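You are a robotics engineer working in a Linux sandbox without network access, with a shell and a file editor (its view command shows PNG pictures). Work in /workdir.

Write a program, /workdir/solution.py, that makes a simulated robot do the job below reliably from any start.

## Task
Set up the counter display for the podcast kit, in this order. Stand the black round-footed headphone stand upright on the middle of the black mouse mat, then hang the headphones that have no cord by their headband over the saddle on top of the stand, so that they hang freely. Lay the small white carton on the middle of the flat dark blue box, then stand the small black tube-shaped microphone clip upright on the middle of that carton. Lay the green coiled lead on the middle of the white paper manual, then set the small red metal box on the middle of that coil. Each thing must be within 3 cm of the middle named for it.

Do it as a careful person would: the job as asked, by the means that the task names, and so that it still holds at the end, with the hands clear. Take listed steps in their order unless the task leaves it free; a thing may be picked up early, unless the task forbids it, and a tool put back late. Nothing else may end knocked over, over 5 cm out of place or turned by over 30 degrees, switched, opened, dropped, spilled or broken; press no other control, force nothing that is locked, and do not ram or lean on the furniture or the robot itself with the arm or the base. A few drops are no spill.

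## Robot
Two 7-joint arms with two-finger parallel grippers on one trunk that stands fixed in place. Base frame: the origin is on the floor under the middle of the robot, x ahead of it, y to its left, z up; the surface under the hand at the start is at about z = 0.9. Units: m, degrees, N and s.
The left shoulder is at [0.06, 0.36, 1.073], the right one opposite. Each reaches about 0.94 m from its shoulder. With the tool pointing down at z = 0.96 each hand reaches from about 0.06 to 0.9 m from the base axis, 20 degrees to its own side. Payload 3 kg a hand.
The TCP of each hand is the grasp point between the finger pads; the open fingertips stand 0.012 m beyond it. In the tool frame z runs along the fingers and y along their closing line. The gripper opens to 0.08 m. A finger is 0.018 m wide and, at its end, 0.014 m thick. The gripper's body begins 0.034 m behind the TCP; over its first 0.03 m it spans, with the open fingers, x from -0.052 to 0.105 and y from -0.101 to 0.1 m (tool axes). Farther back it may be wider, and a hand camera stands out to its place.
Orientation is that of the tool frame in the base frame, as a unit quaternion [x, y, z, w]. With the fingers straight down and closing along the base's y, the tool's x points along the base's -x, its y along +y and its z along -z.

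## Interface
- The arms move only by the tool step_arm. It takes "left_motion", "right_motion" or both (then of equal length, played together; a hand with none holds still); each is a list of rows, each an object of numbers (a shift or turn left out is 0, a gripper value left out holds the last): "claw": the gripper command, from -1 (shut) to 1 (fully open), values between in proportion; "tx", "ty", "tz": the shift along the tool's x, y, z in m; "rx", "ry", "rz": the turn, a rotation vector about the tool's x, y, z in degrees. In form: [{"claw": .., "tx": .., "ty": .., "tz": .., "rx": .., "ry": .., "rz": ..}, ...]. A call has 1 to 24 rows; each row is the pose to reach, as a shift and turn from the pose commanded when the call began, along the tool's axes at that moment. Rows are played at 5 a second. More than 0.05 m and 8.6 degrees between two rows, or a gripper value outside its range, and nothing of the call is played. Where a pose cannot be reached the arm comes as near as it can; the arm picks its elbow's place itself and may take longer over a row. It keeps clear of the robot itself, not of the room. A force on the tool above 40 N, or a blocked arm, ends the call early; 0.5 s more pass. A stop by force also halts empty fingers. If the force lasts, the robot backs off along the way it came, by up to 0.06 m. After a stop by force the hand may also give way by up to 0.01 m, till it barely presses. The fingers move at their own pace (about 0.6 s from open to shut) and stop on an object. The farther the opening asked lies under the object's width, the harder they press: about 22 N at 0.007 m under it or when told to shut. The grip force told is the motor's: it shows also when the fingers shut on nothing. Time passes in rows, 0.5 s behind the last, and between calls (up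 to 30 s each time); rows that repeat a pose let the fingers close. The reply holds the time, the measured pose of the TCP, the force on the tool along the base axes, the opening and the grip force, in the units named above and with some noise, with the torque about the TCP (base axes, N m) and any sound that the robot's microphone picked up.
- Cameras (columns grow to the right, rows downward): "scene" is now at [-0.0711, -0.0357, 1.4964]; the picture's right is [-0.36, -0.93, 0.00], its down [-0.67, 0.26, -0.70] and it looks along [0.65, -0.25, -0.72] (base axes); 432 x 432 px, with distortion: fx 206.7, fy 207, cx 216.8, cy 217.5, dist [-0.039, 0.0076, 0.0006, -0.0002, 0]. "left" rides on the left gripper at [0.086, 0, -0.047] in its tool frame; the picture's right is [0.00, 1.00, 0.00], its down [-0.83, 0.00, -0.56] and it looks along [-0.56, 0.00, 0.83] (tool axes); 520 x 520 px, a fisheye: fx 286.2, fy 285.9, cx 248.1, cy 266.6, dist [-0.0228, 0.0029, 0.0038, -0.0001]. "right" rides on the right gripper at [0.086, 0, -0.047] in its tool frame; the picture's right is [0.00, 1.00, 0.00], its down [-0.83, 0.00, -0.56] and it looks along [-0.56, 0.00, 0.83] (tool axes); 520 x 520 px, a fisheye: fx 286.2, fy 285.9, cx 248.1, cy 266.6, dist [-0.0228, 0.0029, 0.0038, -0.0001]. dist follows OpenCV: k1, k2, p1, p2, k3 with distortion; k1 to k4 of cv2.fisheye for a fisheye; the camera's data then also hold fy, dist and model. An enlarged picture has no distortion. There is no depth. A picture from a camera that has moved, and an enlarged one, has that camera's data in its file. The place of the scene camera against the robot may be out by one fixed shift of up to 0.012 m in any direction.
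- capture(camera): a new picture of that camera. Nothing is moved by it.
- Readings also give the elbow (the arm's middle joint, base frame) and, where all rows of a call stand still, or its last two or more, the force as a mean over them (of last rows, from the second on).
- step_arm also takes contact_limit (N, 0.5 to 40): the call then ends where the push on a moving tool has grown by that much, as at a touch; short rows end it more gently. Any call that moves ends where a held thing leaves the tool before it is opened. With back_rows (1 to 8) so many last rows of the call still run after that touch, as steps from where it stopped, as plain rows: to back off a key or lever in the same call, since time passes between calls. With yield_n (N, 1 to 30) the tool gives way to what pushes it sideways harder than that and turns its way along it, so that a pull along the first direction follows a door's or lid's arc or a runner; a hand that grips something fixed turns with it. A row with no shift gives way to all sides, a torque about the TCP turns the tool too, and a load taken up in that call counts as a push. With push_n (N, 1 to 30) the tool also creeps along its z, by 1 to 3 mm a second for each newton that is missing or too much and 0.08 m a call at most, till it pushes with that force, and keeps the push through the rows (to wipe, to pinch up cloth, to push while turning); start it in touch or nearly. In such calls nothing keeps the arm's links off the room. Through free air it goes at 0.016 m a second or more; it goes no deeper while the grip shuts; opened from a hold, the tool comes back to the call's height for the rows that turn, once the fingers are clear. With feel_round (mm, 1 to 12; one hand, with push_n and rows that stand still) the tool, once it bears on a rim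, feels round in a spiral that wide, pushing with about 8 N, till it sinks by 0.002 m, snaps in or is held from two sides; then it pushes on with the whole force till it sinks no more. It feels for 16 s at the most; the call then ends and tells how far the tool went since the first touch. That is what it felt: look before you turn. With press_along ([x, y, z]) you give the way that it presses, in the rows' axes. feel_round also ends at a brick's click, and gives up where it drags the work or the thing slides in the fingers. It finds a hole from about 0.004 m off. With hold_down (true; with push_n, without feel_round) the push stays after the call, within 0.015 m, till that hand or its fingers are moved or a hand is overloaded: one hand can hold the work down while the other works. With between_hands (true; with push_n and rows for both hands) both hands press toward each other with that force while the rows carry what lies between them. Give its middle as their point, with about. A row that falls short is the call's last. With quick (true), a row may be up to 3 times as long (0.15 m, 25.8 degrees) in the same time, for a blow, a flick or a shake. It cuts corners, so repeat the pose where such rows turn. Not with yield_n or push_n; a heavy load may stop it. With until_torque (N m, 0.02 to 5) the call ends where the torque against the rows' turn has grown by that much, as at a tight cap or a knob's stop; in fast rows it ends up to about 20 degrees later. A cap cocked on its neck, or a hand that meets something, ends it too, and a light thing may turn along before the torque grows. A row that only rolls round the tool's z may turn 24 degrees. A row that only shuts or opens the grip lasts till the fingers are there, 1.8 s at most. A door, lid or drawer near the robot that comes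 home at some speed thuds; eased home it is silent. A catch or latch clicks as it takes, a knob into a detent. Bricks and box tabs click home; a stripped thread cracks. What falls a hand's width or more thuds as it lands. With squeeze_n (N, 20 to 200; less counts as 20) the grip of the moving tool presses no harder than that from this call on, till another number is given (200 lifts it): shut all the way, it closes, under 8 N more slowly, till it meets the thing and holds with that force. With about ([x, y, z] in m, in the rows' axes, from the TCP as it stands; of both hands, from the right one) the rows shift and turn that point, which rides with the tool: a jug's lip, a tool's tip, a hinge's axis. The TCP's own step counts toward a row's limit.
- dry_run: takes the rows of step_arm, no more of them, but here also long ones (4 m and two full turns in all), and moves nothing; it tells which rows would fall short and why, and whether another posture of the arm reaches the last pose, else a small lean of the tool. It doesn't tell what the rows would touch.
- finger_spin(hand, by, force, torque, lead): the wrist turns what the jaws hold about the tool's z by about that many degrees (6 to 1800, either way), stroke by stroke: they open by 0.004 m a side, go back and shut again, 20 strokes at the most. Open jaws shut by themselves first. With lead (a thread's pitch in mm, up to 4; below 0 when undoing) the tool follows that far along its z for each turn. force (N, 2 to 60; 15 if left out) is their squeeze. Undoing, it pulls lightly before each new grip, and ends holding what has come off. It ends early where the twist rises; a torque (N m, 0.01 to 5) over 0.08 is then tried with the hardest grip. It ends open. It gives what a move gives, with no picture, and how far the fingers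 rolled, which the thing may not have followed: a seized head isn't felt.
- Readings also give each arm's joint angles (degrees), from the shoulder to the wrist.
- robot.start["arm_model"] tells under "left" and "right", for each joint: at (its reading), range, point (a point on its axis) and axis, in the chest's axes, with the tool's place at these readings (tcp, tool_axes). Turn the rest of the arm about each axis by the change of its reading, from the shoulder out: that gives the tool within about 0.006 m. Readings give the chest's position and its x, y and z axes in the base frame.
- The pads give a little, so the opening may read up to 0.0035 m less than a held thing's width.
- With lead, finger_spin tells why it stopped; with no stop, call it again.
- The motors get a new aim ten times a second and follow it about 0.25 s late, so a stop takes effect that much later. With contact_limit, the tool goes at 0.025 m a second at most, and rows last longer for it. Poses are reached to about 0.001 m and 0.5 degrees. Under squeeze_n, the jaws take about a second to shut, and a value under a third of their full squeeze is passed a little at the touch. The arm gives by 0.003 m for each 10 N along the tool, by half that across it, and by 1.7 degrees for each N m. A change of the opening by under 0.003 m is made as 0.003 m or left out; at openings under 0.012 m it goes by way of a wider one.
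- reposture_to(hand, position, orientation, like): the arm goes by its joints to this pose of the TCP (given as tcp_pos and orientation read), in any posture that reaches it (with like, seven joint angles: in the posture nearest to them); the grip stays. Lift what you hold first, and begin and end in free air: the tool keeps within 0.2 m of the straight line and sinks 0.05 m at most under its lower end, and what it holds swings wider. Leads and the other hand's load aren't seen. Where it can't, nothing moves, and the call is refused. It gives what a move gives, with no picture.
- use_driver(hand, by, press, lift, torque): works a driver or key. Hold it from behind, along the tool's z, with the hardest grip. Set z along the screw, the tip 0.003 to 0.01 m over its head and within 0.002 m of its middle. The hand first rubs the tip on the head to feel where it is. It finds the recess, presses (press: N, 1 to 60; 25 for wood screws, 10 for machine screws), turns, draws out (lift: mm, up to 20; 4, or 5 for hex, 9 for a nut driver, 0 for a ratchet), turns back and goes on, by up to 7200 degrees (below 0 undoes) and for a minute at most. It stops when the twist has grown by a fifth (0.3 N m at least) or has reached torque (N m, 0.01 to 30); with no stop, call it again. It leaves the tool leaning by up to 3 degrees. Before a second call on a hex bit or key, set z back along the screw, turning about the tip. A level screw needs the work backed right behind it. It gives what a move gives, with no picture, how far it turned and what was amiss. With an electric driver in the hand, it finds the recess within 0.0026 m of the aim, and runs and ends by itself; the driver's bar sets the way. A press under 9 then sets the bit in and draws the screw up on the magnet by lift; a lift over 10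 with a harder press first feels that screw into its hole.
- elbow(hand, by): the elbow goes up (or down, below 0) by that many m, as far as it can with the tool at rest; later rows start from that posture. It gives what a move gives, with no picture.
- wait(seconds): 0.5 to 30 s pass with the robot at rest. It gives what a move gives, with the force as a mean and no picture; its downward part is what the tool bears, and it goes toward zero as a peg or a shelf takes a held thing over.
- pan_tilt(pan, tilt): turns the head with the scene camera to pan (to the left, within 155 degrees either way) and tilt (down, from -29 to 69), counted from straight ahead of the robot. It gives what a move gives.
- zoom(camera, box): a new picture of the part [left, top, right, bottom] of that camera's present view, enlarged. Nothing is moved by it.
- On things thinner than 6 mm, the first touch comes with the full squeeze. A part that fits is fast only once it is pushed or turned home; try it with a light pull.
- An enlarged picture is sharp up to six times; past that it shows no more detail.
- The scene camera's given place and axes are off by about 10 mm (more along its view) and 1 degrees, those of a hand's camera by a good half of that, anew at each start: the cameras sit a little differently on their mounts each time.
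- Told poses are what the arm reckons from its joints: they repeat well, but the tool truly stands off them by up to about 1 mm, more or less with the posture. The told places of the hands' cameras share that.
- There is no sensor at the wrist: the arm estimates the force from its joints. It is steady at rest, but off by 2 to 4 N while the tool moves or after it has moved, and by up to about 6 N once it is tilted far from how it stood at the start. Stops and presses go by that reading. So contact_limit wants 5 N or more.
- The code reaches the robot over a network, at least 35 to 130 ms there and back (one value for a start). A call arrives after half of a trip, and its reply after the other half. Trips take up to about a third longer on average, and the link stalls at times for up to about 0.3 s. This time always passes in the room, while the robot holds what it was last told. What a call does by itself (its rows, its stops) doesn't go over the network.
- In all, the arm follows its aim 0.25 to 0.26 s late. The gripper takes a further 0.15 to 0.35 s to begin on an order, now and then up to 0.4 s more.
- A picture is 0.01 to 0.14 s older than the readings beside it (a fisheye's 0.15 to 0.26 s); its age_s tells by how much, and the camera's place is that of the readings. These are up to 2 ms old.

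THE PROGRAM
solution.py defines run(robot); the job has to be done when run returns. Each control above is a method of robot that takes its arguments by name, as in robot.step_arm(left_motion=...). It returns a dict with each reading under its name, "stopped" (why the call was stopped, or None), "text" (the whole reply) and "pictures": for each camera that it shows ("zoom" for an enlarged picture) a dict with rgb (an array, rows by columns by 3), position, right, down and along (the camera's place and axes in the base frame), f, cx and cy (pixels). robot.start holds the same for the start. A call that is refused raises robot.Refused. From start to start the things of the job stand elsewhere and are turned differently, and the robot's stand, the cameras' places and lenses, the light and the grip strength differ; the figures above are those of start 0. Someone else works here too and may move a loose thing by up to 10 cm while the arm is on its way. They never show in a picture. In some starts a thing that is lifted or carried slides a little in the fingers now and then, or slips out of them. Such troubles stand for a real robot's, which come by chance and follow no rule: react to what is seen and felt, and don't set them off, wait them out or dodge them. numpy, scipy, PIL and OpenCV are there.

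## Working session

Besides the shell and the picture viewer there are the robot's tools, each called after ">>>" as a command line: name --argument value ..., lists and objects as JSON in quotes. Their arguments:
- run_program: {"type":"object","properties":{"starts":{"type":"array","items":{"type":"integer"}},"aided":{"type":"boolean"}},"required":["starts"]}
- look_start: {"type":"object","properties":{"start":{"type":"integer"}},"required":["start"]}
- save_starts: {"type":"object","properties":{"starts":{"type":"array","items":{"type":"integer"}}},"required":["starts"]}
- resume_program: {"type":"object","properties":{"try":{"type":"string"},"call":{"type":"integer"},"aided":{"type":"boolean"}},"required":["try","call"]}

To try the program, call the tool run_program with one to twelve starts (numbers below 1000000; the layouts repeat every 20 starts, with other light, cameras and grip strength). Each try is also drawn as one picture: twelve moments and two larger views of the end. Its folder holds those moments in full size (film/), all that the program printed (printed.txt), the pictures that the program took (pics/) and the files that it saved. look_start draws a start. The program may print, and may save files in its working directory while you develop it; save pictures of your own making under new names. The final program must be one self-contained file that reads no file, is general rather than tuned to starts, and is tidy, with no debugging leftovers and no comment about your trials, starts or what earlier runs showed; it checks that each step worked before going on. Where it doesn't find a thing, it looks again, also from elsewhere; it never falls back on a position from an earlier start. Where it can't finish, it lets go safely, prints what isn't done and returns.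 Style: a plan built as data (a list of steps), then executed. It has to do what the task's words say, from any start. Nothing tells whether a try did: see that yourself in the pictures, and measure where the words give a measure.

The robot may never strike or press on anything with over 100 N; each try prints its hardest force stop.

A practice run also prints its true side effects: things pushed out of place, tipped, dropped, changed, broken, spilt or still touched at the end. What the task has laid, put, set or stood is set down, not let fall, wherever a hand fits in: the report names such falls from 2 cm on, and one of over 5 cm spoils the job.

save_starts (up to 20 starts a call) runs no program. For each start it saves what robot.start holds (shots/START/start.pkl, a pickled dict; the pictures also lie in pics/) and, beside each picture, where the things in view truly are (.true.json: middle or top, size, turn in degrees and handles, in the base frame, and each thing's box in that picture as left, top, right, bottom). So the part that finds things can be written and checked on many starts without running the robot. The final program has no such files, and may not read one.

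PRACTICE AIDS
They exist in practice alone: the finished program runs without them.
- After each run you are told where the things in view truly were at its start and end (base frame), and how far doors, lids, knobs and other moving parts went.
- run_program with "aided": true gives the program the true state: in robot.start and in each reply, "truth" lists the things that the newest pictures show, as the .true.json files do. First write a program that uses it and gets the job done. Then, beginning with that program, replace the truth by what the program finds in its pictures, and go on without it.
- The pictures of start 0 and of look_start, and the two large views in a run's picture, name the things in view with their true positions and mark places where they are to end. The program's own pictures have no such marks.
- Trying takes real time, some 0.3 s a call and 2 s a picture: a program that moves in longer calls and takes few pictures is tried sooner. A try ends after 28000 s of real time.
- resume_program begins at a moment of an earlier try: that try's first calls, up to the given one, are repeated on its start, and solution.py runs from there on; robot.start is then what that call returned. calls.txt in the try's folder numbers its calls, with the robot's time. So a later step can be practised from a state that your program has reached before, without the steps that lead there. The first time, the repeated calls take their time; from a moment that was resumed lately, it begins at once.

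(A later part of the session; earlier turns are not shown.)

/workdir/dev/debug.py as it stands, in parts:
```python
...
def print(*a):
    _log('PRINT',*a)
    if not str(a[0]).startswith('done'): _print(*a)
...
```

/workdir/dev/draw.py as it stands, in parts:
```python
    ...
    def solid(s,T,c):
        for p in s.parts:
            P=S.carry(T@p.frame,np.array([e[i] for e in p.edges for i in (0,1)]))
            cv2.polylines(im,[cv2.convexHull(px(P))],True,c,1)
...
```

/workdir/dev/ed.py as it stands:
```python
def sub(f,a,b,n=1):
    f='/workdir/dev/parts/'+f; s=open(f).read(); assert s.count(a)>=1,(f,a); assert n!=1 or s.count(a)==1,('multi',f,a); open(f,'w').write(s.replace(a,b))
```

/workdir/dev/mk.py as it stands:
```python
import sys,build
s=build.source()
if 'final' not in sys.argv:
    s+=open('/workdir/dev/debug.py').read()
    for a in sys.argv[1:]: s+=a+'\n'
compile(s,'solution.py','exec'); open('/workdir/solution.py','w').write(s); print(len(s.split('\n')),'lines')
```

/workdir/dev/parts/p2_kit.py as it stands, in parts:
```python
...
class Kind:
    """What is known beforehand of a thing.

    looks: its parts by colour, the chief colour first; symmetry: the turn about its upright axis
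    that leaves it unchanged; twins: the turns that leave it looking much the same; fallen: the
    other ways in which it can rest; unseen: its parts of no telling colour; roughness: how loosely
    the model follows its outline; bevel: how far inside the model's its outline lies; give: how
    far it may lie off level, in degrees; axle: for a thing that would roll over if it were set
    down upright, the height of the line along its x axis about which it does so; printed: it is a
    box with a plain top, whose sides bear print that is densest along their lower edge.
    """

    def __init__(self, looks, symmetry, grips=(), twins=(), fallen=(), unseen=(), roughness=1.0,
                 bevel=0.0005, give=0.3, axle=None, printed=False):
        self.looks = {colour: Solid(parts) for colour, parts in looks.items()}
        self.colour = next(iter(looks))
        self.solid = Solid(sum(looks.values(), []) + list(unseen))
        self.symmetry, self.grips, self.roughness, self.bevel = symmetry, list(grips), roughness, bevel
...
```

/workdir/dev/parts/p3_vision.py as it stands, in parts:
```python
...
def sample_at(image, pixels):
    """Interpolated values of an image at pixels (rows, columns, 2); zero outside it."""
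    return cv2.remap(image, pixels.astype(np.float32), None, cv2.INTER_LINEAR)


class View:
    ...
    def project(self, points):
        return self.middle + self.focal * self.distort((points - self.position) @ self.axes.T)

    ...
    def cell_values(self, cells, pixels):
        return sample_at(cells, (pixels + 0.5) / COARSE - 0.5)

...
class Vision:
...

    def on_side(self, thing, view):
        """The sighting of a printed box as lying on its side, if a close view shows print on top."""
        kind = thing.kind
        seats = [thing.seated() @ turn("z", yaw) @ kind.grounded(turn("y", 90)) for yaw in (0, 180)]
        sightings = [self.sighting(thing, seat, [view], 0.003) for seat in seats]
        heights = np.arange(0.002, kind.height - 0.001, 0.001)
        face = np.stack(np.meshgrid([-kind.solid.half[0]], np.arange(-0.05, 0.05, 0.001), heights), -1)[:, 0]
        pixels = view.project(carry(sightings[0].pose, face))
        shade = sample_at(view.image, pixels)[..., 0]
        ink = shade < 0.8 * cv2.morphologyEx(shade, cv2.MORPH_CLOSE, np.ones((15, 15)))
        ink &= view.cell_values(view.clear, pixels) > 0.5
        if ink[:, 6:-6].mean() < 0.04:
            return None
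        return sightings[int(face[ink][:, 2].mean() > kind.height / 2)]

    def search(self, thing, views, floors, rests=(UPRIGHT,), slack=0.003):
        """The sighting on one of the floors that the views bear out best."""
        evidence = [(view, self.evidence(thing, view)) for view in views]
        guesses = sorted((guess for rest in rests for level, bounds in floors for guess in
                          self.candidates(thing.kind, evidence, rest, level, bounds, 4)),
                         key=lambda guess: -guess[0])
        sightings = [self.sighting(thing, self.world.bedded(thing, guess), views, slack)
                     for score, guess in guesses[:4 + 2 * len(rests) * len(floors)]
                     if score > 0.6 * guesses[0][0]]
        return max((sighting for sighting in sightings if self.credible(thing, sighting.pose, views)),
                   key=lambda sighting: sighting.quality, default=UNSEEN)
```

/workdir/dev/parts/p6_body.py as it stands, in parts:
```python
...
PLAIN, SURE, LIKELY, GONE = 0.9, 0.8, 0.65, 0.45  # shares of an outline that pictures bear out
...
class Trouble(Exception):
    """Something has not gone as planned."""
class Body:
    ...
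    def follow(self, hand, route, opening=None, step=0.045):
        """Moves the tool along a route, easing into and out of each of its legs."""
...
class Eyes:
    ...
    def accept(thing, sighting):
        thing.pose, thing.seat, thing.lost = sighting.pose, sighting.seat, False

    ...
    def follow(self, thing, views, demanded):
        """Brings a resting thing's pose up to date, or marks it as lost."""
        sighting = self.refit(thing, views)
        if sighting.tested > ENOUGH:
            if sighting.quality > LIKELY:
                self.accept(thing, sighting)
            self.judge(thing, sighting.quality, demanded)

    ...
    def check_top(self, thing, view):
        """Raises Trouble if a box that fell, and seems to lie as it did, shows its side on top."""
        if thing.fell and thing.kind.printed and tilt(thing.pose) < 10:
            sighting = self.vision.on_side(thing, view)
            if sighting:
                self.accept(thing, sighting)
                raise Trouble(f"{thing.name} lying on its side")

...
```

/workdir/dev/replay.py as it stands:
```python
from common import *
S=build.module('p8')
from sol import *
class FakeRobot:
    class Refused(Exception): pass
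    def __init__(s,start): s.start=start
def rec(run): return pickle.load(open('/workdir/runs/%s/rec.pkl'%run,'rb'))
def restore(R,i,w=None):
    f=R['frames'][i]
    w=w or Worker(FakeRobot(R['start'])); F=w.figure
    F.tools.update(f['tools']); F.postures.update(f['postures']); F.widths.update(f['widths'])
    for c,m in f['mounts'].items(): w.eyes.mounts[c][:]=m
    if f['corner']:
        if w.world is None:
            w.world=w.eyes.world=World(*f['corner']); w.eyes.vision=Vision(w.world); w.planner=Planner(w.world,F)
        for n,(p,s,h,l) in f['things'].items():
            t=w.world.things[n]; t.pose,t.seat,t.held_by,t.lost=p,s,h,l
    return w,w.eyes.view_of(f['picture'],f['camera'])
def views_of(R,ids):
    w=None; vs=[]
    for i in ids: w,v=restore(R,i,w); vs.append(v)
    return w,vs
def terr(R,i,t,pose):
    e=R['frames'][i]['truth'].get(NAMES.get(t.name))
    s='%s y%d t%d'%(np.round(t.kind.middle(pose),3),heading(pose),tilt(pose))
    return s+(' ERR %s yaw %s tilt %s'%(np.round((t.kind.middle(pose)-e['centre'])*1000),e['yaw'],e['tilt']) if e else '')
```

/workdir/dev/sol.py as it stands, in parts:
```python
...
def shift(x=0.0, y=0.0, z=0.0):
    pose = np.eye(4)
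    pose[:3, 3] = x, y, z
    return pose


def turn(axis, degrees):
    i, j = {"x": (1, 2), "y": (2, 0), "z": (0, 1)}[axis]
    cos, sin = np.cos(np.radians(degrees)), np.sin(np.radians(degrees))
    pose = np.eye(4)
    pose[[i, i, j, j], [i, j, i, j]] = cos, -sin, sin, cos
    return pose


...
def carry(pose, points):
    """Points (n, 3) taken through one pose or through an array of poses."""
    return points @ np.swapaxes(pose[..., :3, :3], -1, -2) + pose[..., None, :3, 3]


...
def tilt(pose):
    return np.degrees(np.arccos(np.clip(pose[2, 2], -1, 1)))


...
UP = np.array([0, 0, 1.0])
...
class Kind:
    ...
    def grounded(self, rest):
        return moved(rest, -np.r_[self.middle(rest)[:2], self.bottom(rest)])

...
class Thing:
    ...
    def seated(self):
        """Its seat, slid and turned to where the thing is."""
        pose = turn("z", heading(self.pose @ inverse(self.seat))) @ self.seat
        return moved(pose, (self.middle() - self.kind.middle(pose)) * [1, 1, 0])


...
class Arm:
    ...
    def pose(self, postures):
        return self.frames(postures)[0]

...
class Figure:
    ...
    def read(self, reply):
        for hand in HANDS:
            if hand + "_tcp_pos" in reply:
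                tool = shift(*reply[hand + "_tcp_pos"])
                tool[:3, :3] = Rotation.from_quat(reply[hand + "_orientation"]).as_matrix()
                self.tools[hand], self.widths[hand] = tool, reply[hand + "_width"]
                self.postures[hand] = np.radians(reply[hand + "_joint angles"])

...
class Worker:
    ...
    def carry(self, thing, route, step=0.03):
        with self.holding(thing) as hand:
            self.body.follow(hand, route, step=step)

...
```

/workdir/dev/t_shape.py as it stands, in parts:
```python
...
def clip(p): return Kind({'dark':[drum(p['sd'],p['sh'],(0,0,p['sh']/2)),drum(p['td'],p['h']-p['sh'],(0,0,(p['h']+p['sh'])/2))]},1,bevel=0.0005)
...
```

View /workdir/view/a.png

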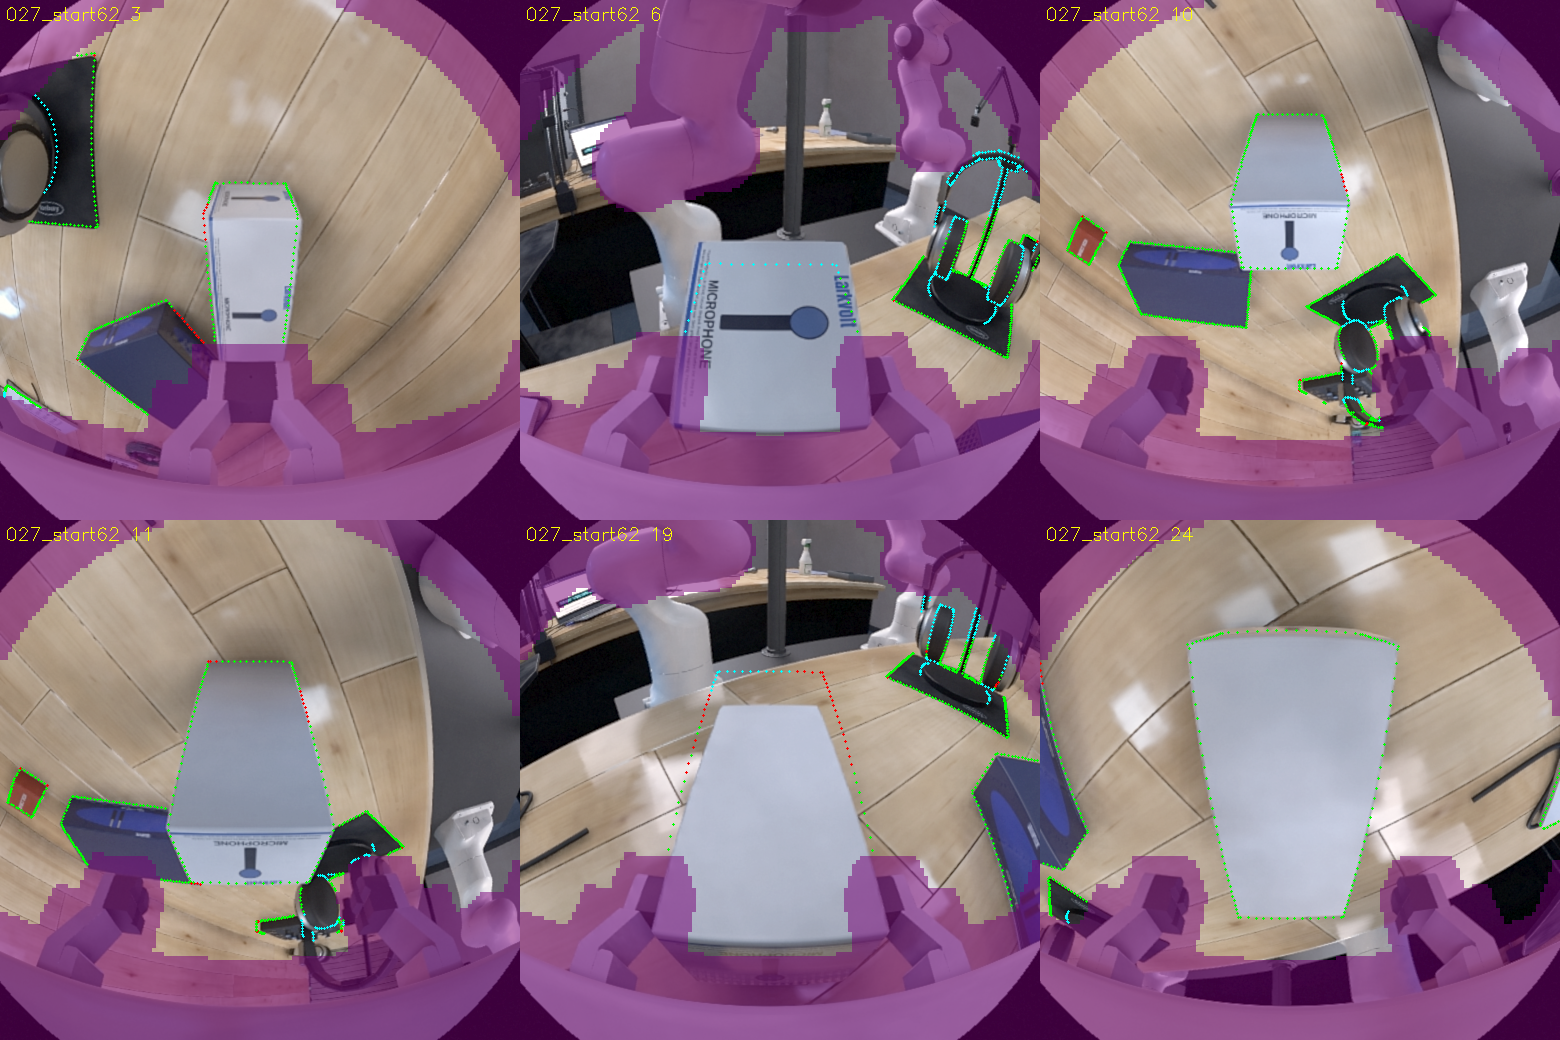

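```bash
cd /workdir/dev; cat > e.py <<'E'
from ed import sub
s=open('parts/p3_vision.py').read()
a=s.index('    def on_side('); b=s.index('    def search(')
sub('p3_vision.py',s[a:b],'''    def by_print(self, thing, view):
        """The sighting of a printed box in another attitude than its known one, if the print that
        a close view shows on its uppermost face calls for that."""
        kind, seat = thing.kind, thing.seated()
        upright = tilt(seat) < 45
        if upright:
            seat = seat @ kind.grounded(turn("y", 90))
        up = np.round(seat[2, :3])
        along = np.cross(up, UP)
        reach = min(abs(along @ kind.solid.half) - 0.004, 0.05)
        face = (up * kind.solid.half + along * np.arange(-reach, reach, 0.001)[:, None, None]
                + UP * np.arange(0.002, kind.height - 0.001, 0.001)[:, None])
        sighting = self.sighting(thing, seat, [view], 0.003)
        pixels = view.project(carry(sighting.pose, face))
        shade = sample_at(view.image, pixels)[..., 0]
        ink = shade < 0.8 * cv2.morphologyEx(shade, cv2.MORPH_CLOSE, np.ones((15, 15)))
        ink &= view.cell_values(view.clear, pixels) > 0.5
        if ink[:, 6:-6].mean() < 0.04:
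            return None
        if face[ink][:, 2].mean() < kind.height / 2:
            return sighting if upright else None
        middle = kind.middle(seat)
        return self.sighting(thing, shift(*middle) @ turn("z", 180) @ shift(*-middle) @ seat, [view], 0.003)

''')
sub('p6_body.py','''        """Raises Trouble if a box that fell, and seems to lie as it did, shows its side on top."""
        if thing.fell and thing.kind.printed and tilt(thing.pose) < 10:
            sighting = self.vision.on_side(thing, view)
            if sighting:
                self.accept(thing, sighting)
                raise Trouble(f"{thing.name} lying on its side")''','''        """Raises Trouble if a box that has fallen shows by its print that it lies another way up."""
        if thing.kind.printed and (tilt(thing.pose) > 80 or thing.fell and tilt(thing.pose) < 10):
            sighting = self.vision.by_print(thing, view)
            if sighting:
                self.accept(thing, sighting)
                raise Trouble(f"{thing.name} lying another way up")''')
E
python e.py; cat > t_ink.py <<'E'
from replay import *
import re,glob
def test(run,i,R):
    w,v=restore(R,i); t=w.world.things['carton']; w.eyes.follow(t,[v],LIKELY)
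    kind=t.kind; seat=t.seated()
    if tilt(seat)<45: seat=seat@kind.grounded(turn('y',90))
    up=np.round(seat[2,:3]); along=np.cross(up,UP); reach=min(abs(along@kind.solid.half)-.004,.05)
    face=up*kind.solid.half+along*np.arange(-reach,reach,.001)[:,None,None]+UP*np.arange(.002,kind.height-.001,.001)[:,None]
    s=w.eyes.vision.sighting(t,seat,[v],.003); px=v.project(carry(s.pose,face)); sh=sample_at(v.image,px)[...,0]
    ink=sh<.8*cv2.morphologyEx(sh,cv2.MORPH_CLOSE,np.ones((15,15))); ink&=v.cell_values(v.clear,px)>.5
    r=w.eyes.vision.by_print(t,v)
    print(run,i,'tilt %d up %s ink %.3f h %.1f'%(tilt(t.pose),up,ink[:,6:-6].mean(),1000*face[ink][:,2].mean() if ink.any() else -1),'->',None if r is None else (r.pose[:3,2].round(1),round(r.quality,2)),'truth tilt',R['frames'][i]['truth'].get('microphone carton',{}).get('tilt'))
    return np.uint8(np.clip(cv2.resize(np.hstack([sample_at(v.image,px),np.dstack([ink*255.]*3)]),(228,300)),0,255))
ims=[]
for run in ['027_start62','025_start30','026_start62','026_start64','021_start30']:
    R=rec(run); L=open('/workdir/runs/%s/log.txt'%run).read().split('\n')
    for n,l in enumerate(L):
        if 'CHOOSE carton' in l:
            m=next((re.search(r'frame (\d+)',x) for x in L[n:] if 'frame' in x),None)
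            if m: ims.append(test(run,int(m.group(1)),R))
ims+= [ims[0]*0]*(-len(ims)%7)
cv2.imwrite('/workdir/view/a.png',np.vstack([np.hstack(ims[i:i+7]) for i in range(0,len(ims),7)])[...,::-1])
E
python t_ink.py
```

```text
027_start62 3 tilt 89 up [-1.  0.  0.] ink 0.087 h 25.7 -> None truth tilt 90
027_start62 10 tilt 89 up [-0.  1.  0.] ink 0.121 h 33.2 -> (array([0.5, 0.9, 0. ]), np.float64(0.92)) truth tilt 90
027_start62 16 tilt 89 up [0. 1. 0.] ink 0.123 h 32.5 -> (array([0.5, 0.9, 0. ]), np.float64(0.92)) truth tilt 90
027_start62 23 tilt 0 up [-1.  0.  0.] ink 0.000 h -1.0 -> None truth tilt 180
025_start30 3 tilt 0 up [-1.  0.  0.] ink 0.088 h 21.5 -> (array([-0.1,  1. , -0. ]), np.float64(0.89)) truth tilt 90
025_start30 7 tilt 90 up [-1.  0.  0.] ink 0.071 h 23.5 -> None truth tilt 90
025_start30 13 tilt 89 up [-1.  0.  0.] ink 0.082 h 22.1 -> None truth tilt 90
025_start30 20 tilt 90 up [0. 1. 0.] ink 0.102 h 28.6 -> None truth tilt 90
025_start30 27 tilt 0 up [-1.  0.  0.] ink 0.000 h 58.0 -> None truth tilt 0
026_start62 20 tilt 0 up [-1.  0.  0.] ink 0.000 h -1.0 -> None truth tilt 0
026_start62 26 tilt 0 up [-1.  0.  0.] ink 0.000 h -1.0 -> None truth tilt 0
026_start62 32 tilt 0 up [-1.  0.  0.] ink 0.084 h 24.5 -> (array([0.9, 0.4, 0. ]), np.float64(0.91)) truth tilt 90
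026_start64 20 tilt 0 up [-1.  0.  0.] ink 0.000 h -1.0 -> None truth tilt 0
026_start64 26 tilt 0 up [-1.  0.  0.] ink 0.000 h -1.0 -> None truth tilt 0
021_start30 28 tilt 0 up [-1.  0.  0.] ink 0.000 h -1.0 -> None truth tilt 0
021_start30 55 tilt 0 up [-1.  0.  0.] ink 0.086 h 21.6 -> (array([-0.1,  1. ,  0. ]), np.float64(0.87)) truth tilt 90
021_start30 61 tilt 0 up [-1.  0.  0.] ink 0.087 h 22.0 -> (array([-0.1,  1. , -0. ]), np.float64(0.96)) truth tilt 90
021_start30 67 tilt 0 up [-1.  0.  0.] ink 0.085 h 21.8 -> (array([-0.1,  1. , -0. ]), np.float64(0.87)) truth tilt 90
021_start30 73 tilt 0 up [-1.  0.  0.] ink 0.088 h 21.0 -> (array([-0.1,  1. , -0. ]), np.float64(0.86)) truth tilt 90
021_start30 79 tilt 0 up [-1.  0.  0.] ink 0.088 h 22.0 -> (array([-0.1,  1. , -0. ]), np.float64(0.96)) truth tilt 90
021_start30 85 tilt 0 up [-1.  0.  0.] ink 0.093 h 22.5 -> (array([-0.1,  1. ,  0. ]), np.float64(0.96)) truth tilt 90
021_start30 91 tilt 0 up [-1.  0.  0.] ink 0.085 h 21.2 -> (array([-0.1,  1. , -0. ]), np.float64(0.87)) truth tilt 90
021_start30 97 tilt 0 up [-1.  0.  0.] ink 0.088 h 21.5 -> (array([-0.1,  1. , -0. ]), np.float64(0.83)) truth tilt 90
```

View /workdir/view/a.png

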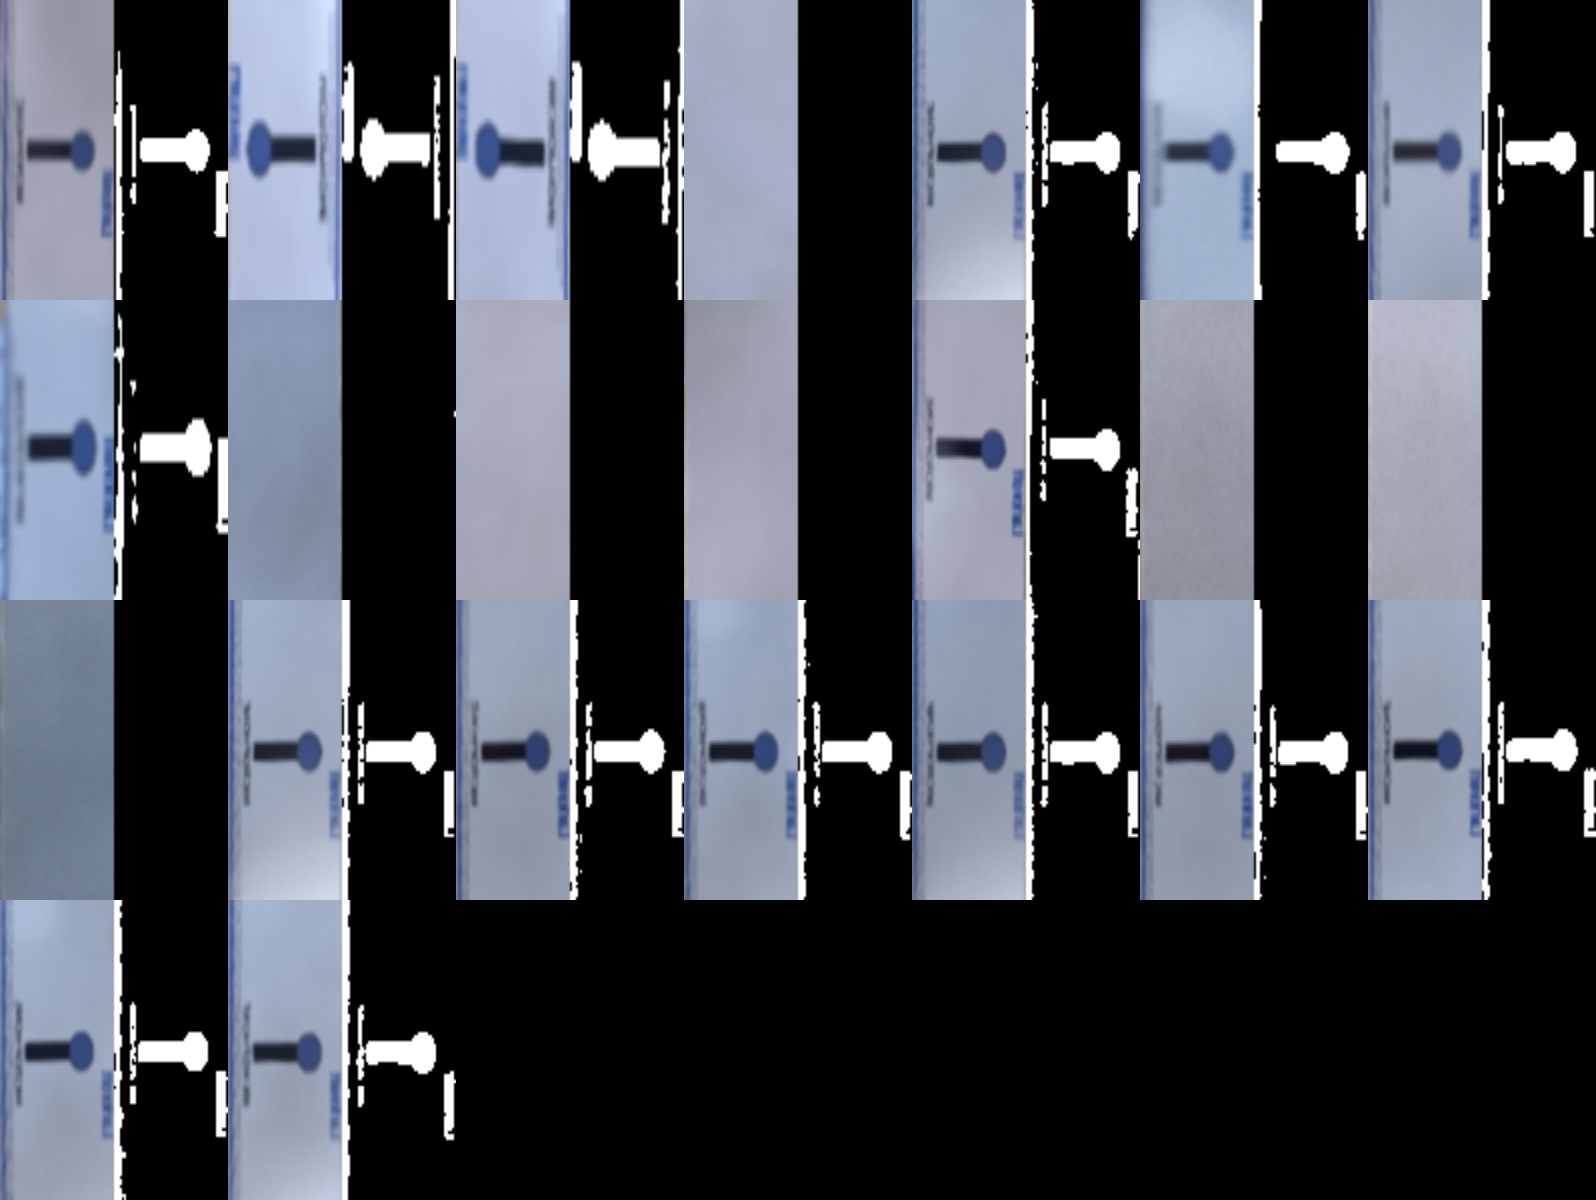

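```bash
cd /workdir/dev; cat > e.py <<'E'
from ed import sub
s=open('parts/p3_vision.py').read()
a=s.index('        along = np.cross(up, UP)\n'); b=s.index('            return sighting if upright else None')
sub('p3_vision.py',s[a:b],'''        face = (up * kind.solid.half + np.cross(up, UP) * np.arange(-0.014, 0.015, 0.001)[:, None, None]
                + UP * np.arange(0.007, kind.height - 0.006, 0.001)[:, None])
        sighting = self.sighting(thing, seat, [view], 0.003)
        pixels = view.project(carry(sighting.pose, face))
        red, _, blue = np.moveaxis(sample_at(view.image, pixels), 2, 0)
        ink = (red < 0.6 * np.median(red)) & (view.cell_values(view.clear, pixels) > 0.5)
        if ink.mean() < 0.08:
            return None
        if np.cov(face[ink][:, 2], (blue - red)[ink])[0, 1] > 0:
''')
sub('p2_kit.py','''printed: it is a
    box with a plain top, whose sides bear print that is densest along their lower edge.''','''printed: it is a
    box with a plain top, whose four sides each bear a dark picture that is blue at its upper end.''')
E
python e.py; python - <<'E'
import re
s=open('/workdir/dev/t_ink.py').read()
a=s.index('    up=np.round'); b=s.index('    r=w.eyes')
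s=s[:a]+'''    up=np.round(seat[2,:3])
    face=up*kind.solid.half+np.cross(up,UP)*np.arange(-.014,.015,.001)[:,None,None]+UP*np.arange(.007,kind.height-.006,.001)[:,None]
    s=w.eyes.vision.sighting(t,seat,[v],.003); px=v.project(carry(s.pose,face)); red,_,blue=np.moveaxis(sample_at(v.image,px),2,0)
    ink=(red<.6*np.median(red))&(v.cell_values(v.clear,px)>.5)
'''+s[b:]
s=s.replace("ink[:,6:-6].mean(),1000*face[ink][:,2].mean() if ink.any() else -1","ink.mean(),np.corrcoef(face[ink][:,2],(blue-red)[ink])[0,1] if ink.sum()>2 else 0").replace('h %.1f','corr %.2f')
open('/workdir/dev/t_ink.py','w').write(s)
E
python t_ink.py; python mk.py "_RESUME=('026_start62',35)"
```

```text
027_start62 3 tilt 89 up [-1.  0.  0.] ink 0.182 corr 0.81 -> None truth tilt 90
027_start62 10 tilt 89 up [-0.  1.  0.] ink 0.171 corr -0.80 -> (array([0.5, 0.9, 0. ]), np.float64(0.92)) truth tilt 90
027_start62 16 tilt 89 up [0. 1. 0.] ink 0.188 corr -0.77 -> (array([0.5, 0.9, 0. ]), np.float64(0.92)) truth tilt 90
027_start62 23 tilt 0 up [-1.  0.  0.] ink 0.000 corr 0.00 -> None truth tilt 180
025_start30 3 tilt 0 up [-1.  0.  0.] ink 0.200 corr 0.76 -> (array([-0.1,  1. , -0. ]), np.float64(0.89)) truth tilt 90
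025_start30 7 tilt 90 up [-1.  0.  0.] ink 0.180 corr 0.85 -> None truth tilt 90
025_start30 13 tilt 89 up [-1.  0.  0.] ink 0.175 corr 0.83 -> None truth tilt 90
025_start30 20 tilt 90 up [0. 1. 0.] ink 0.175 corr 0.83 -> None truth tilt 90
025_start30 27 tilt 0 up [-1.  0.  0.] ink 0.000 corr 0.00 -> None truth tilt 0
026_start62 20 tilt 0 up [-1.  0.  0.] ink 0.000 corr 0.00 -> None truth tilt 0
026_start62 26 tilt 0 up [-1.  0.  0.] ink 0.000 corr 0.00 -> None truth tilt 0
026_start62 32 tilt 0 up [-1.  0.  0.] ink 0.204 corr 0.80 -> (array([0.9, 0.4, 0. ]), np.float64(0.91)) truth tilt 90
026_start64 20 tilt 0 up [-1.  0.  0.] ink 0.000 corr 0.00 -> None truth tilt 0
026_start64 26 tilt 0 up [-1.  0.  0.] ink 0.000 corr 0.00 -> None truth tilt 0
021_start30 28 tilt 0 up [-1.  0.  0.] ink 0.000 corr 0.00 -> None truth tilt 0
021_start30 55 tilt 0 up [-1.  0.  0.] ink 0.209 corr 0.77 -> (array([-0.1,  1. ,  0. ]), np.float64(0.87)) truth tilt 90
021_start30 61 tilt 0 up [-1.  0.  0.] ink 0.203 corr 0.79 -> (array([-0.1,  1. , -0. ]), np.float64(0.96)) truth tilt 90
021_start30 67 tilt 0 up [-1.  0.  0.] ink 0.205 corr 0.79 -> (array([-0.1,  1. , -0. ]), np.float64(0.87)) truth tilt 90
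021_start30 73 tilt 0 up [-1.  0.  0.] ink 0.204 corr 0.76 -> (array([-0.1,  1. , -0. ]), np.float64(0.86)) truth tilt 90
021_start30 79 tilt 0 up [-1.  0.  0.] ink 0.189 corr 0.81 -> (array([-0.1,  1. , -0. ]), np.float64(0.96)) truth tilt 90
021_start30 85 tilt 0 up [-1.  0.  0.] ink 0.199 corr 0.82 -> (array([-0.1,  1. ,  0. ]), np.float64(0.96)) truth tilt 90
021_start30 91 tilt 0 up [-1.  0.  0.] ink 0.205 corr 0.79 -> (array([-0.1,  1. , -0. ]), np.float64(0.87)) truth tilt 90
021_start30 97 tilt 0 up [-1.  0.  0.] ink 0.192 corr 0.80 -> (array([-0.1,  1. , -0. ]), np.float64(0.83)) truth tilt 90
2276 lines
```

>>> resume_program --try "026_start62" --call 83 --aided true

```text
start 62: the program ran to its end; ended at 343 s after 101 calls; force stops 0; side effects: none; picture: runs/028_start62/film.png
truly, at the start (base frame, m): headphone stand middle [0.29, 0.165, 1.011], turned 40.0 degrees; mouse mat middle [0.397, -0.042, 0.901], turned -163.0 degrees; spare headphones middle [0.38, -0.398, 1.004], turned -122.0 degrees; headphone stand saddle top [0.29, 0.165, 1.121], turned 40.0 degrees; microphone carton middle [0.599, 0.101, 0.93], turned 0.0 degrees; adapter box middle [0.641, -0.262, 0.925], turned -128.0 degrees; microphone clip middle [0.435, 0.23, 0.935], turned -74.0 degrees; coiled lead middle [0.68, -0.707, 0.915], turned -136.0 degrees; manual middle [0.361, -0.728, 0.907], turned 159.0 degrees; direct box middle [0.741, -0.428, 0.912], turned -168.0 degrees
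truly, at the end (base frame, m): headphone stand middle [0.397, -0.041, 1.014], turned 18.0 degrees; mouse mat middle [0.397, -0.042, 0.901], turned -163.0 degrees; spare headphones middle [0.397, -0.043, 1.032], turned -162.0 degrees; headphone stand saddle top [0.397, -0.042, 1.124], turned 18.0 degrees; microphone carton middle [0.641, -0.262, 0.98], turned -8.0 degrees; adapter box middle [0.641, -0.262, 0.925], turned -128.0 degrees; microphone clip middle [0.641, -0.262, 1.045], turned -67.0 degrees; coiled lead middle [0.358, -0.73, 0.926], turned -141.0 degrees; manual middle [0.361, -0.729, 0.907], turned 159.0 degrees; direct box middle [0.359, -0.731, 0.953], turned -164.0 degrees
truly, parts that move: channel four treble knob turns from 0 (shut) to 270 (open) degrees: 135 at the start, 135 to 135 on the way, 135 at the end; channel four bass knob turns from 0 (shut) to 270 (open) degrees: 70 at the start, 70 to 70 on the way, 70 at the end; channel four input slides from 0 (shut) to 0 (open) mm: -0 at the start, -0 to -0 on the way, -0 at the end; channel four level knob turns from 0 (shut) to 270 (open) degrees: 110 at the start, 110 to 110 on the way, 110 at the end; channel three treble knob turns from 0 (shut) to 270 (open) degrees: 70 at the start, 70 to 70 on the way, 70 at the end; channel three bass knob turns from 0 (shut) to 270 (open) degrees: 110 at the start, 110 to 110 on the way, 110 at the end; channel three level knob turns from 0 (shut) to 270 (open) degrees: 160 at the start, 160 to 160 on the way, 160 at the end; channel two level knob turns from 0 (shut) to 270 (open) degrees: 135 at the start, 135 to 135 on the way, 135 at the end
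```

```bash
cd /workdir/dev; ./lg 028_start62 0 60 | cut -c1-170 | grep -v 'step\|repo'
```

```text
#1 wait r [ 0.38 -0.5 1.42] w 0.0 g 15.4 F [0.6, 0.6, -0.4] 
{left 0} {right 1} {scene 2} #4 REVIEWED 1 1 inf inf inf inf
#4 CHOOSE carton -> counter right cost 0.2/8.3 lean 0 h 17
{right 3} #6 follow carton q 0.88 n 86 moved 2 mm 1 at [ 0.668 -0.064 0.936] y113 t89 ERR 0 1 1 a87 (tilt 90)
{right 4} #8 follow carton q 0.94 n 116 moved 0 mm 0 at [ 0.668 -0.064 0.936] y-88 t90 ERR 0 1 1 a66 (tilt 90)
{right 5} #11 follow carton q 0.86 n 30 moved 2 mm 1 at [ 0.67 -0.065 0.935] y163 t90 ERR 2 0 0 a-43 (tilt 90)
{right 6} #15 held carton q 0.64 n 14 moved 0 mm 0 at [ 0.435 -0.411 1.001] y-125 t90 ERR 4 5 -1 a0 (tilt 90)
#17 lowered True dz 0.8
{left 7} {right 8} {scene 9} #23 follow carton q 0.98 n 326 moved 11 mm 0 at [ 0.427 -0.42 0.98 ] y-125 t89 ERR 1 1 0 a-1 (tilt 90)
#23 REVIEWED 1 1 inf inf inf inf
#23 CHOOSE carton -> blue box left cost 3.1/7.5 lean 29 h 3
{left 10} #25 follow carton q 0.91 n 52 moved 2 mm 1 at [ 0.426 -0.421 0.981] y-124 t89 ERR 0 0 1 a0 (tilt 90)
{left 11} #27 follow carton q 0.91 n 52 moved 1 mm 1 at [ 0.427 -0.42 0.981] y-125 t89 ERR 1 1 1 a0 (tilt 90)
{left 12} #30 follow carton q 0.76 n 84 moved 1 mm 0 at [ 0.427 -0.421 0.98 ] y-125 t90 ERR 1 0 0 a0 (tilt 90)
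{left 13} #34 held carton q 0.03 n 83 moved 0 mm 0 at [ 0.643 -0.26 1.003] y-7 t0 ERR 0 -2 10 a0 (tilt 9)
#34 follow blue box LOST q 0.42 n 92 moved 0 mm 0 at [ 0.642 -0.26 0.924] y52 t0 ERR 1 2 -1 a0 (tilt 0)
{left 14} {right 15} {scene 16} #37 seek blue box 0.25 q 0.76 n 203 at [ 0.636 -0.218 0.925] y142 t0 ERR -5 44 0 a-90 (tilt 0)
#37 seek blue box 2.0 q 0.75 n 203 at [ 0.636 -0.218 0.925] y142 t0 ERR -5 44 0 a-90 (tilt 0)
#37 LOCATE blue box q 0.75 v 3 at [ 0.642 -0.26 0.925] y52 t0 ERR 1 2 0 a0 (tilt 0)
#39 lowered True dz -0.6
{left 17} {right 18} {scene 19} #45 REVIEWED 1 1 0 inf inf inf
#45 CHOOSE clip -> carton right cost 0.0/4.2 lean 0 h 13
{right 20} #47 follow clip q 0.90 n 46 moved 5 mm 2 at [0.437 0.231 0.935] y16 t0 ERR 2 1 0 a0 (tilt 0)
{right 21} #49 follow clip q 0.90 n 46 moved 0 mm 1 at [0.437 0.231 0.936] y17 t0 ERR 2 1 1 a0 (tilt 0)
{right 22} #52 follow clip q 0.87 n 34 moved 1 mm 2 at [0.438 0.231 0.935] y15 t0 ERR 3 1 0 a0 (tilt 0)
{right 23} #56 held clip q 0.81 n 21 moved 0 mm 0 at [ 0.644 -0.261 1.067] y23 t0 ERR 3 0 0 a0 (tilt 0)
#56 follow carton q 0.95 n 97 moved 2 mm 0 at [ 0.643 -0.262 0.981] y-7 t0 ERR 2 0 1 a1 (tilt 0)
#58 lowered True dz -1.3
```

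```bash
cd /workdir/dev; python mk.py
```

```text
2275 lines
```

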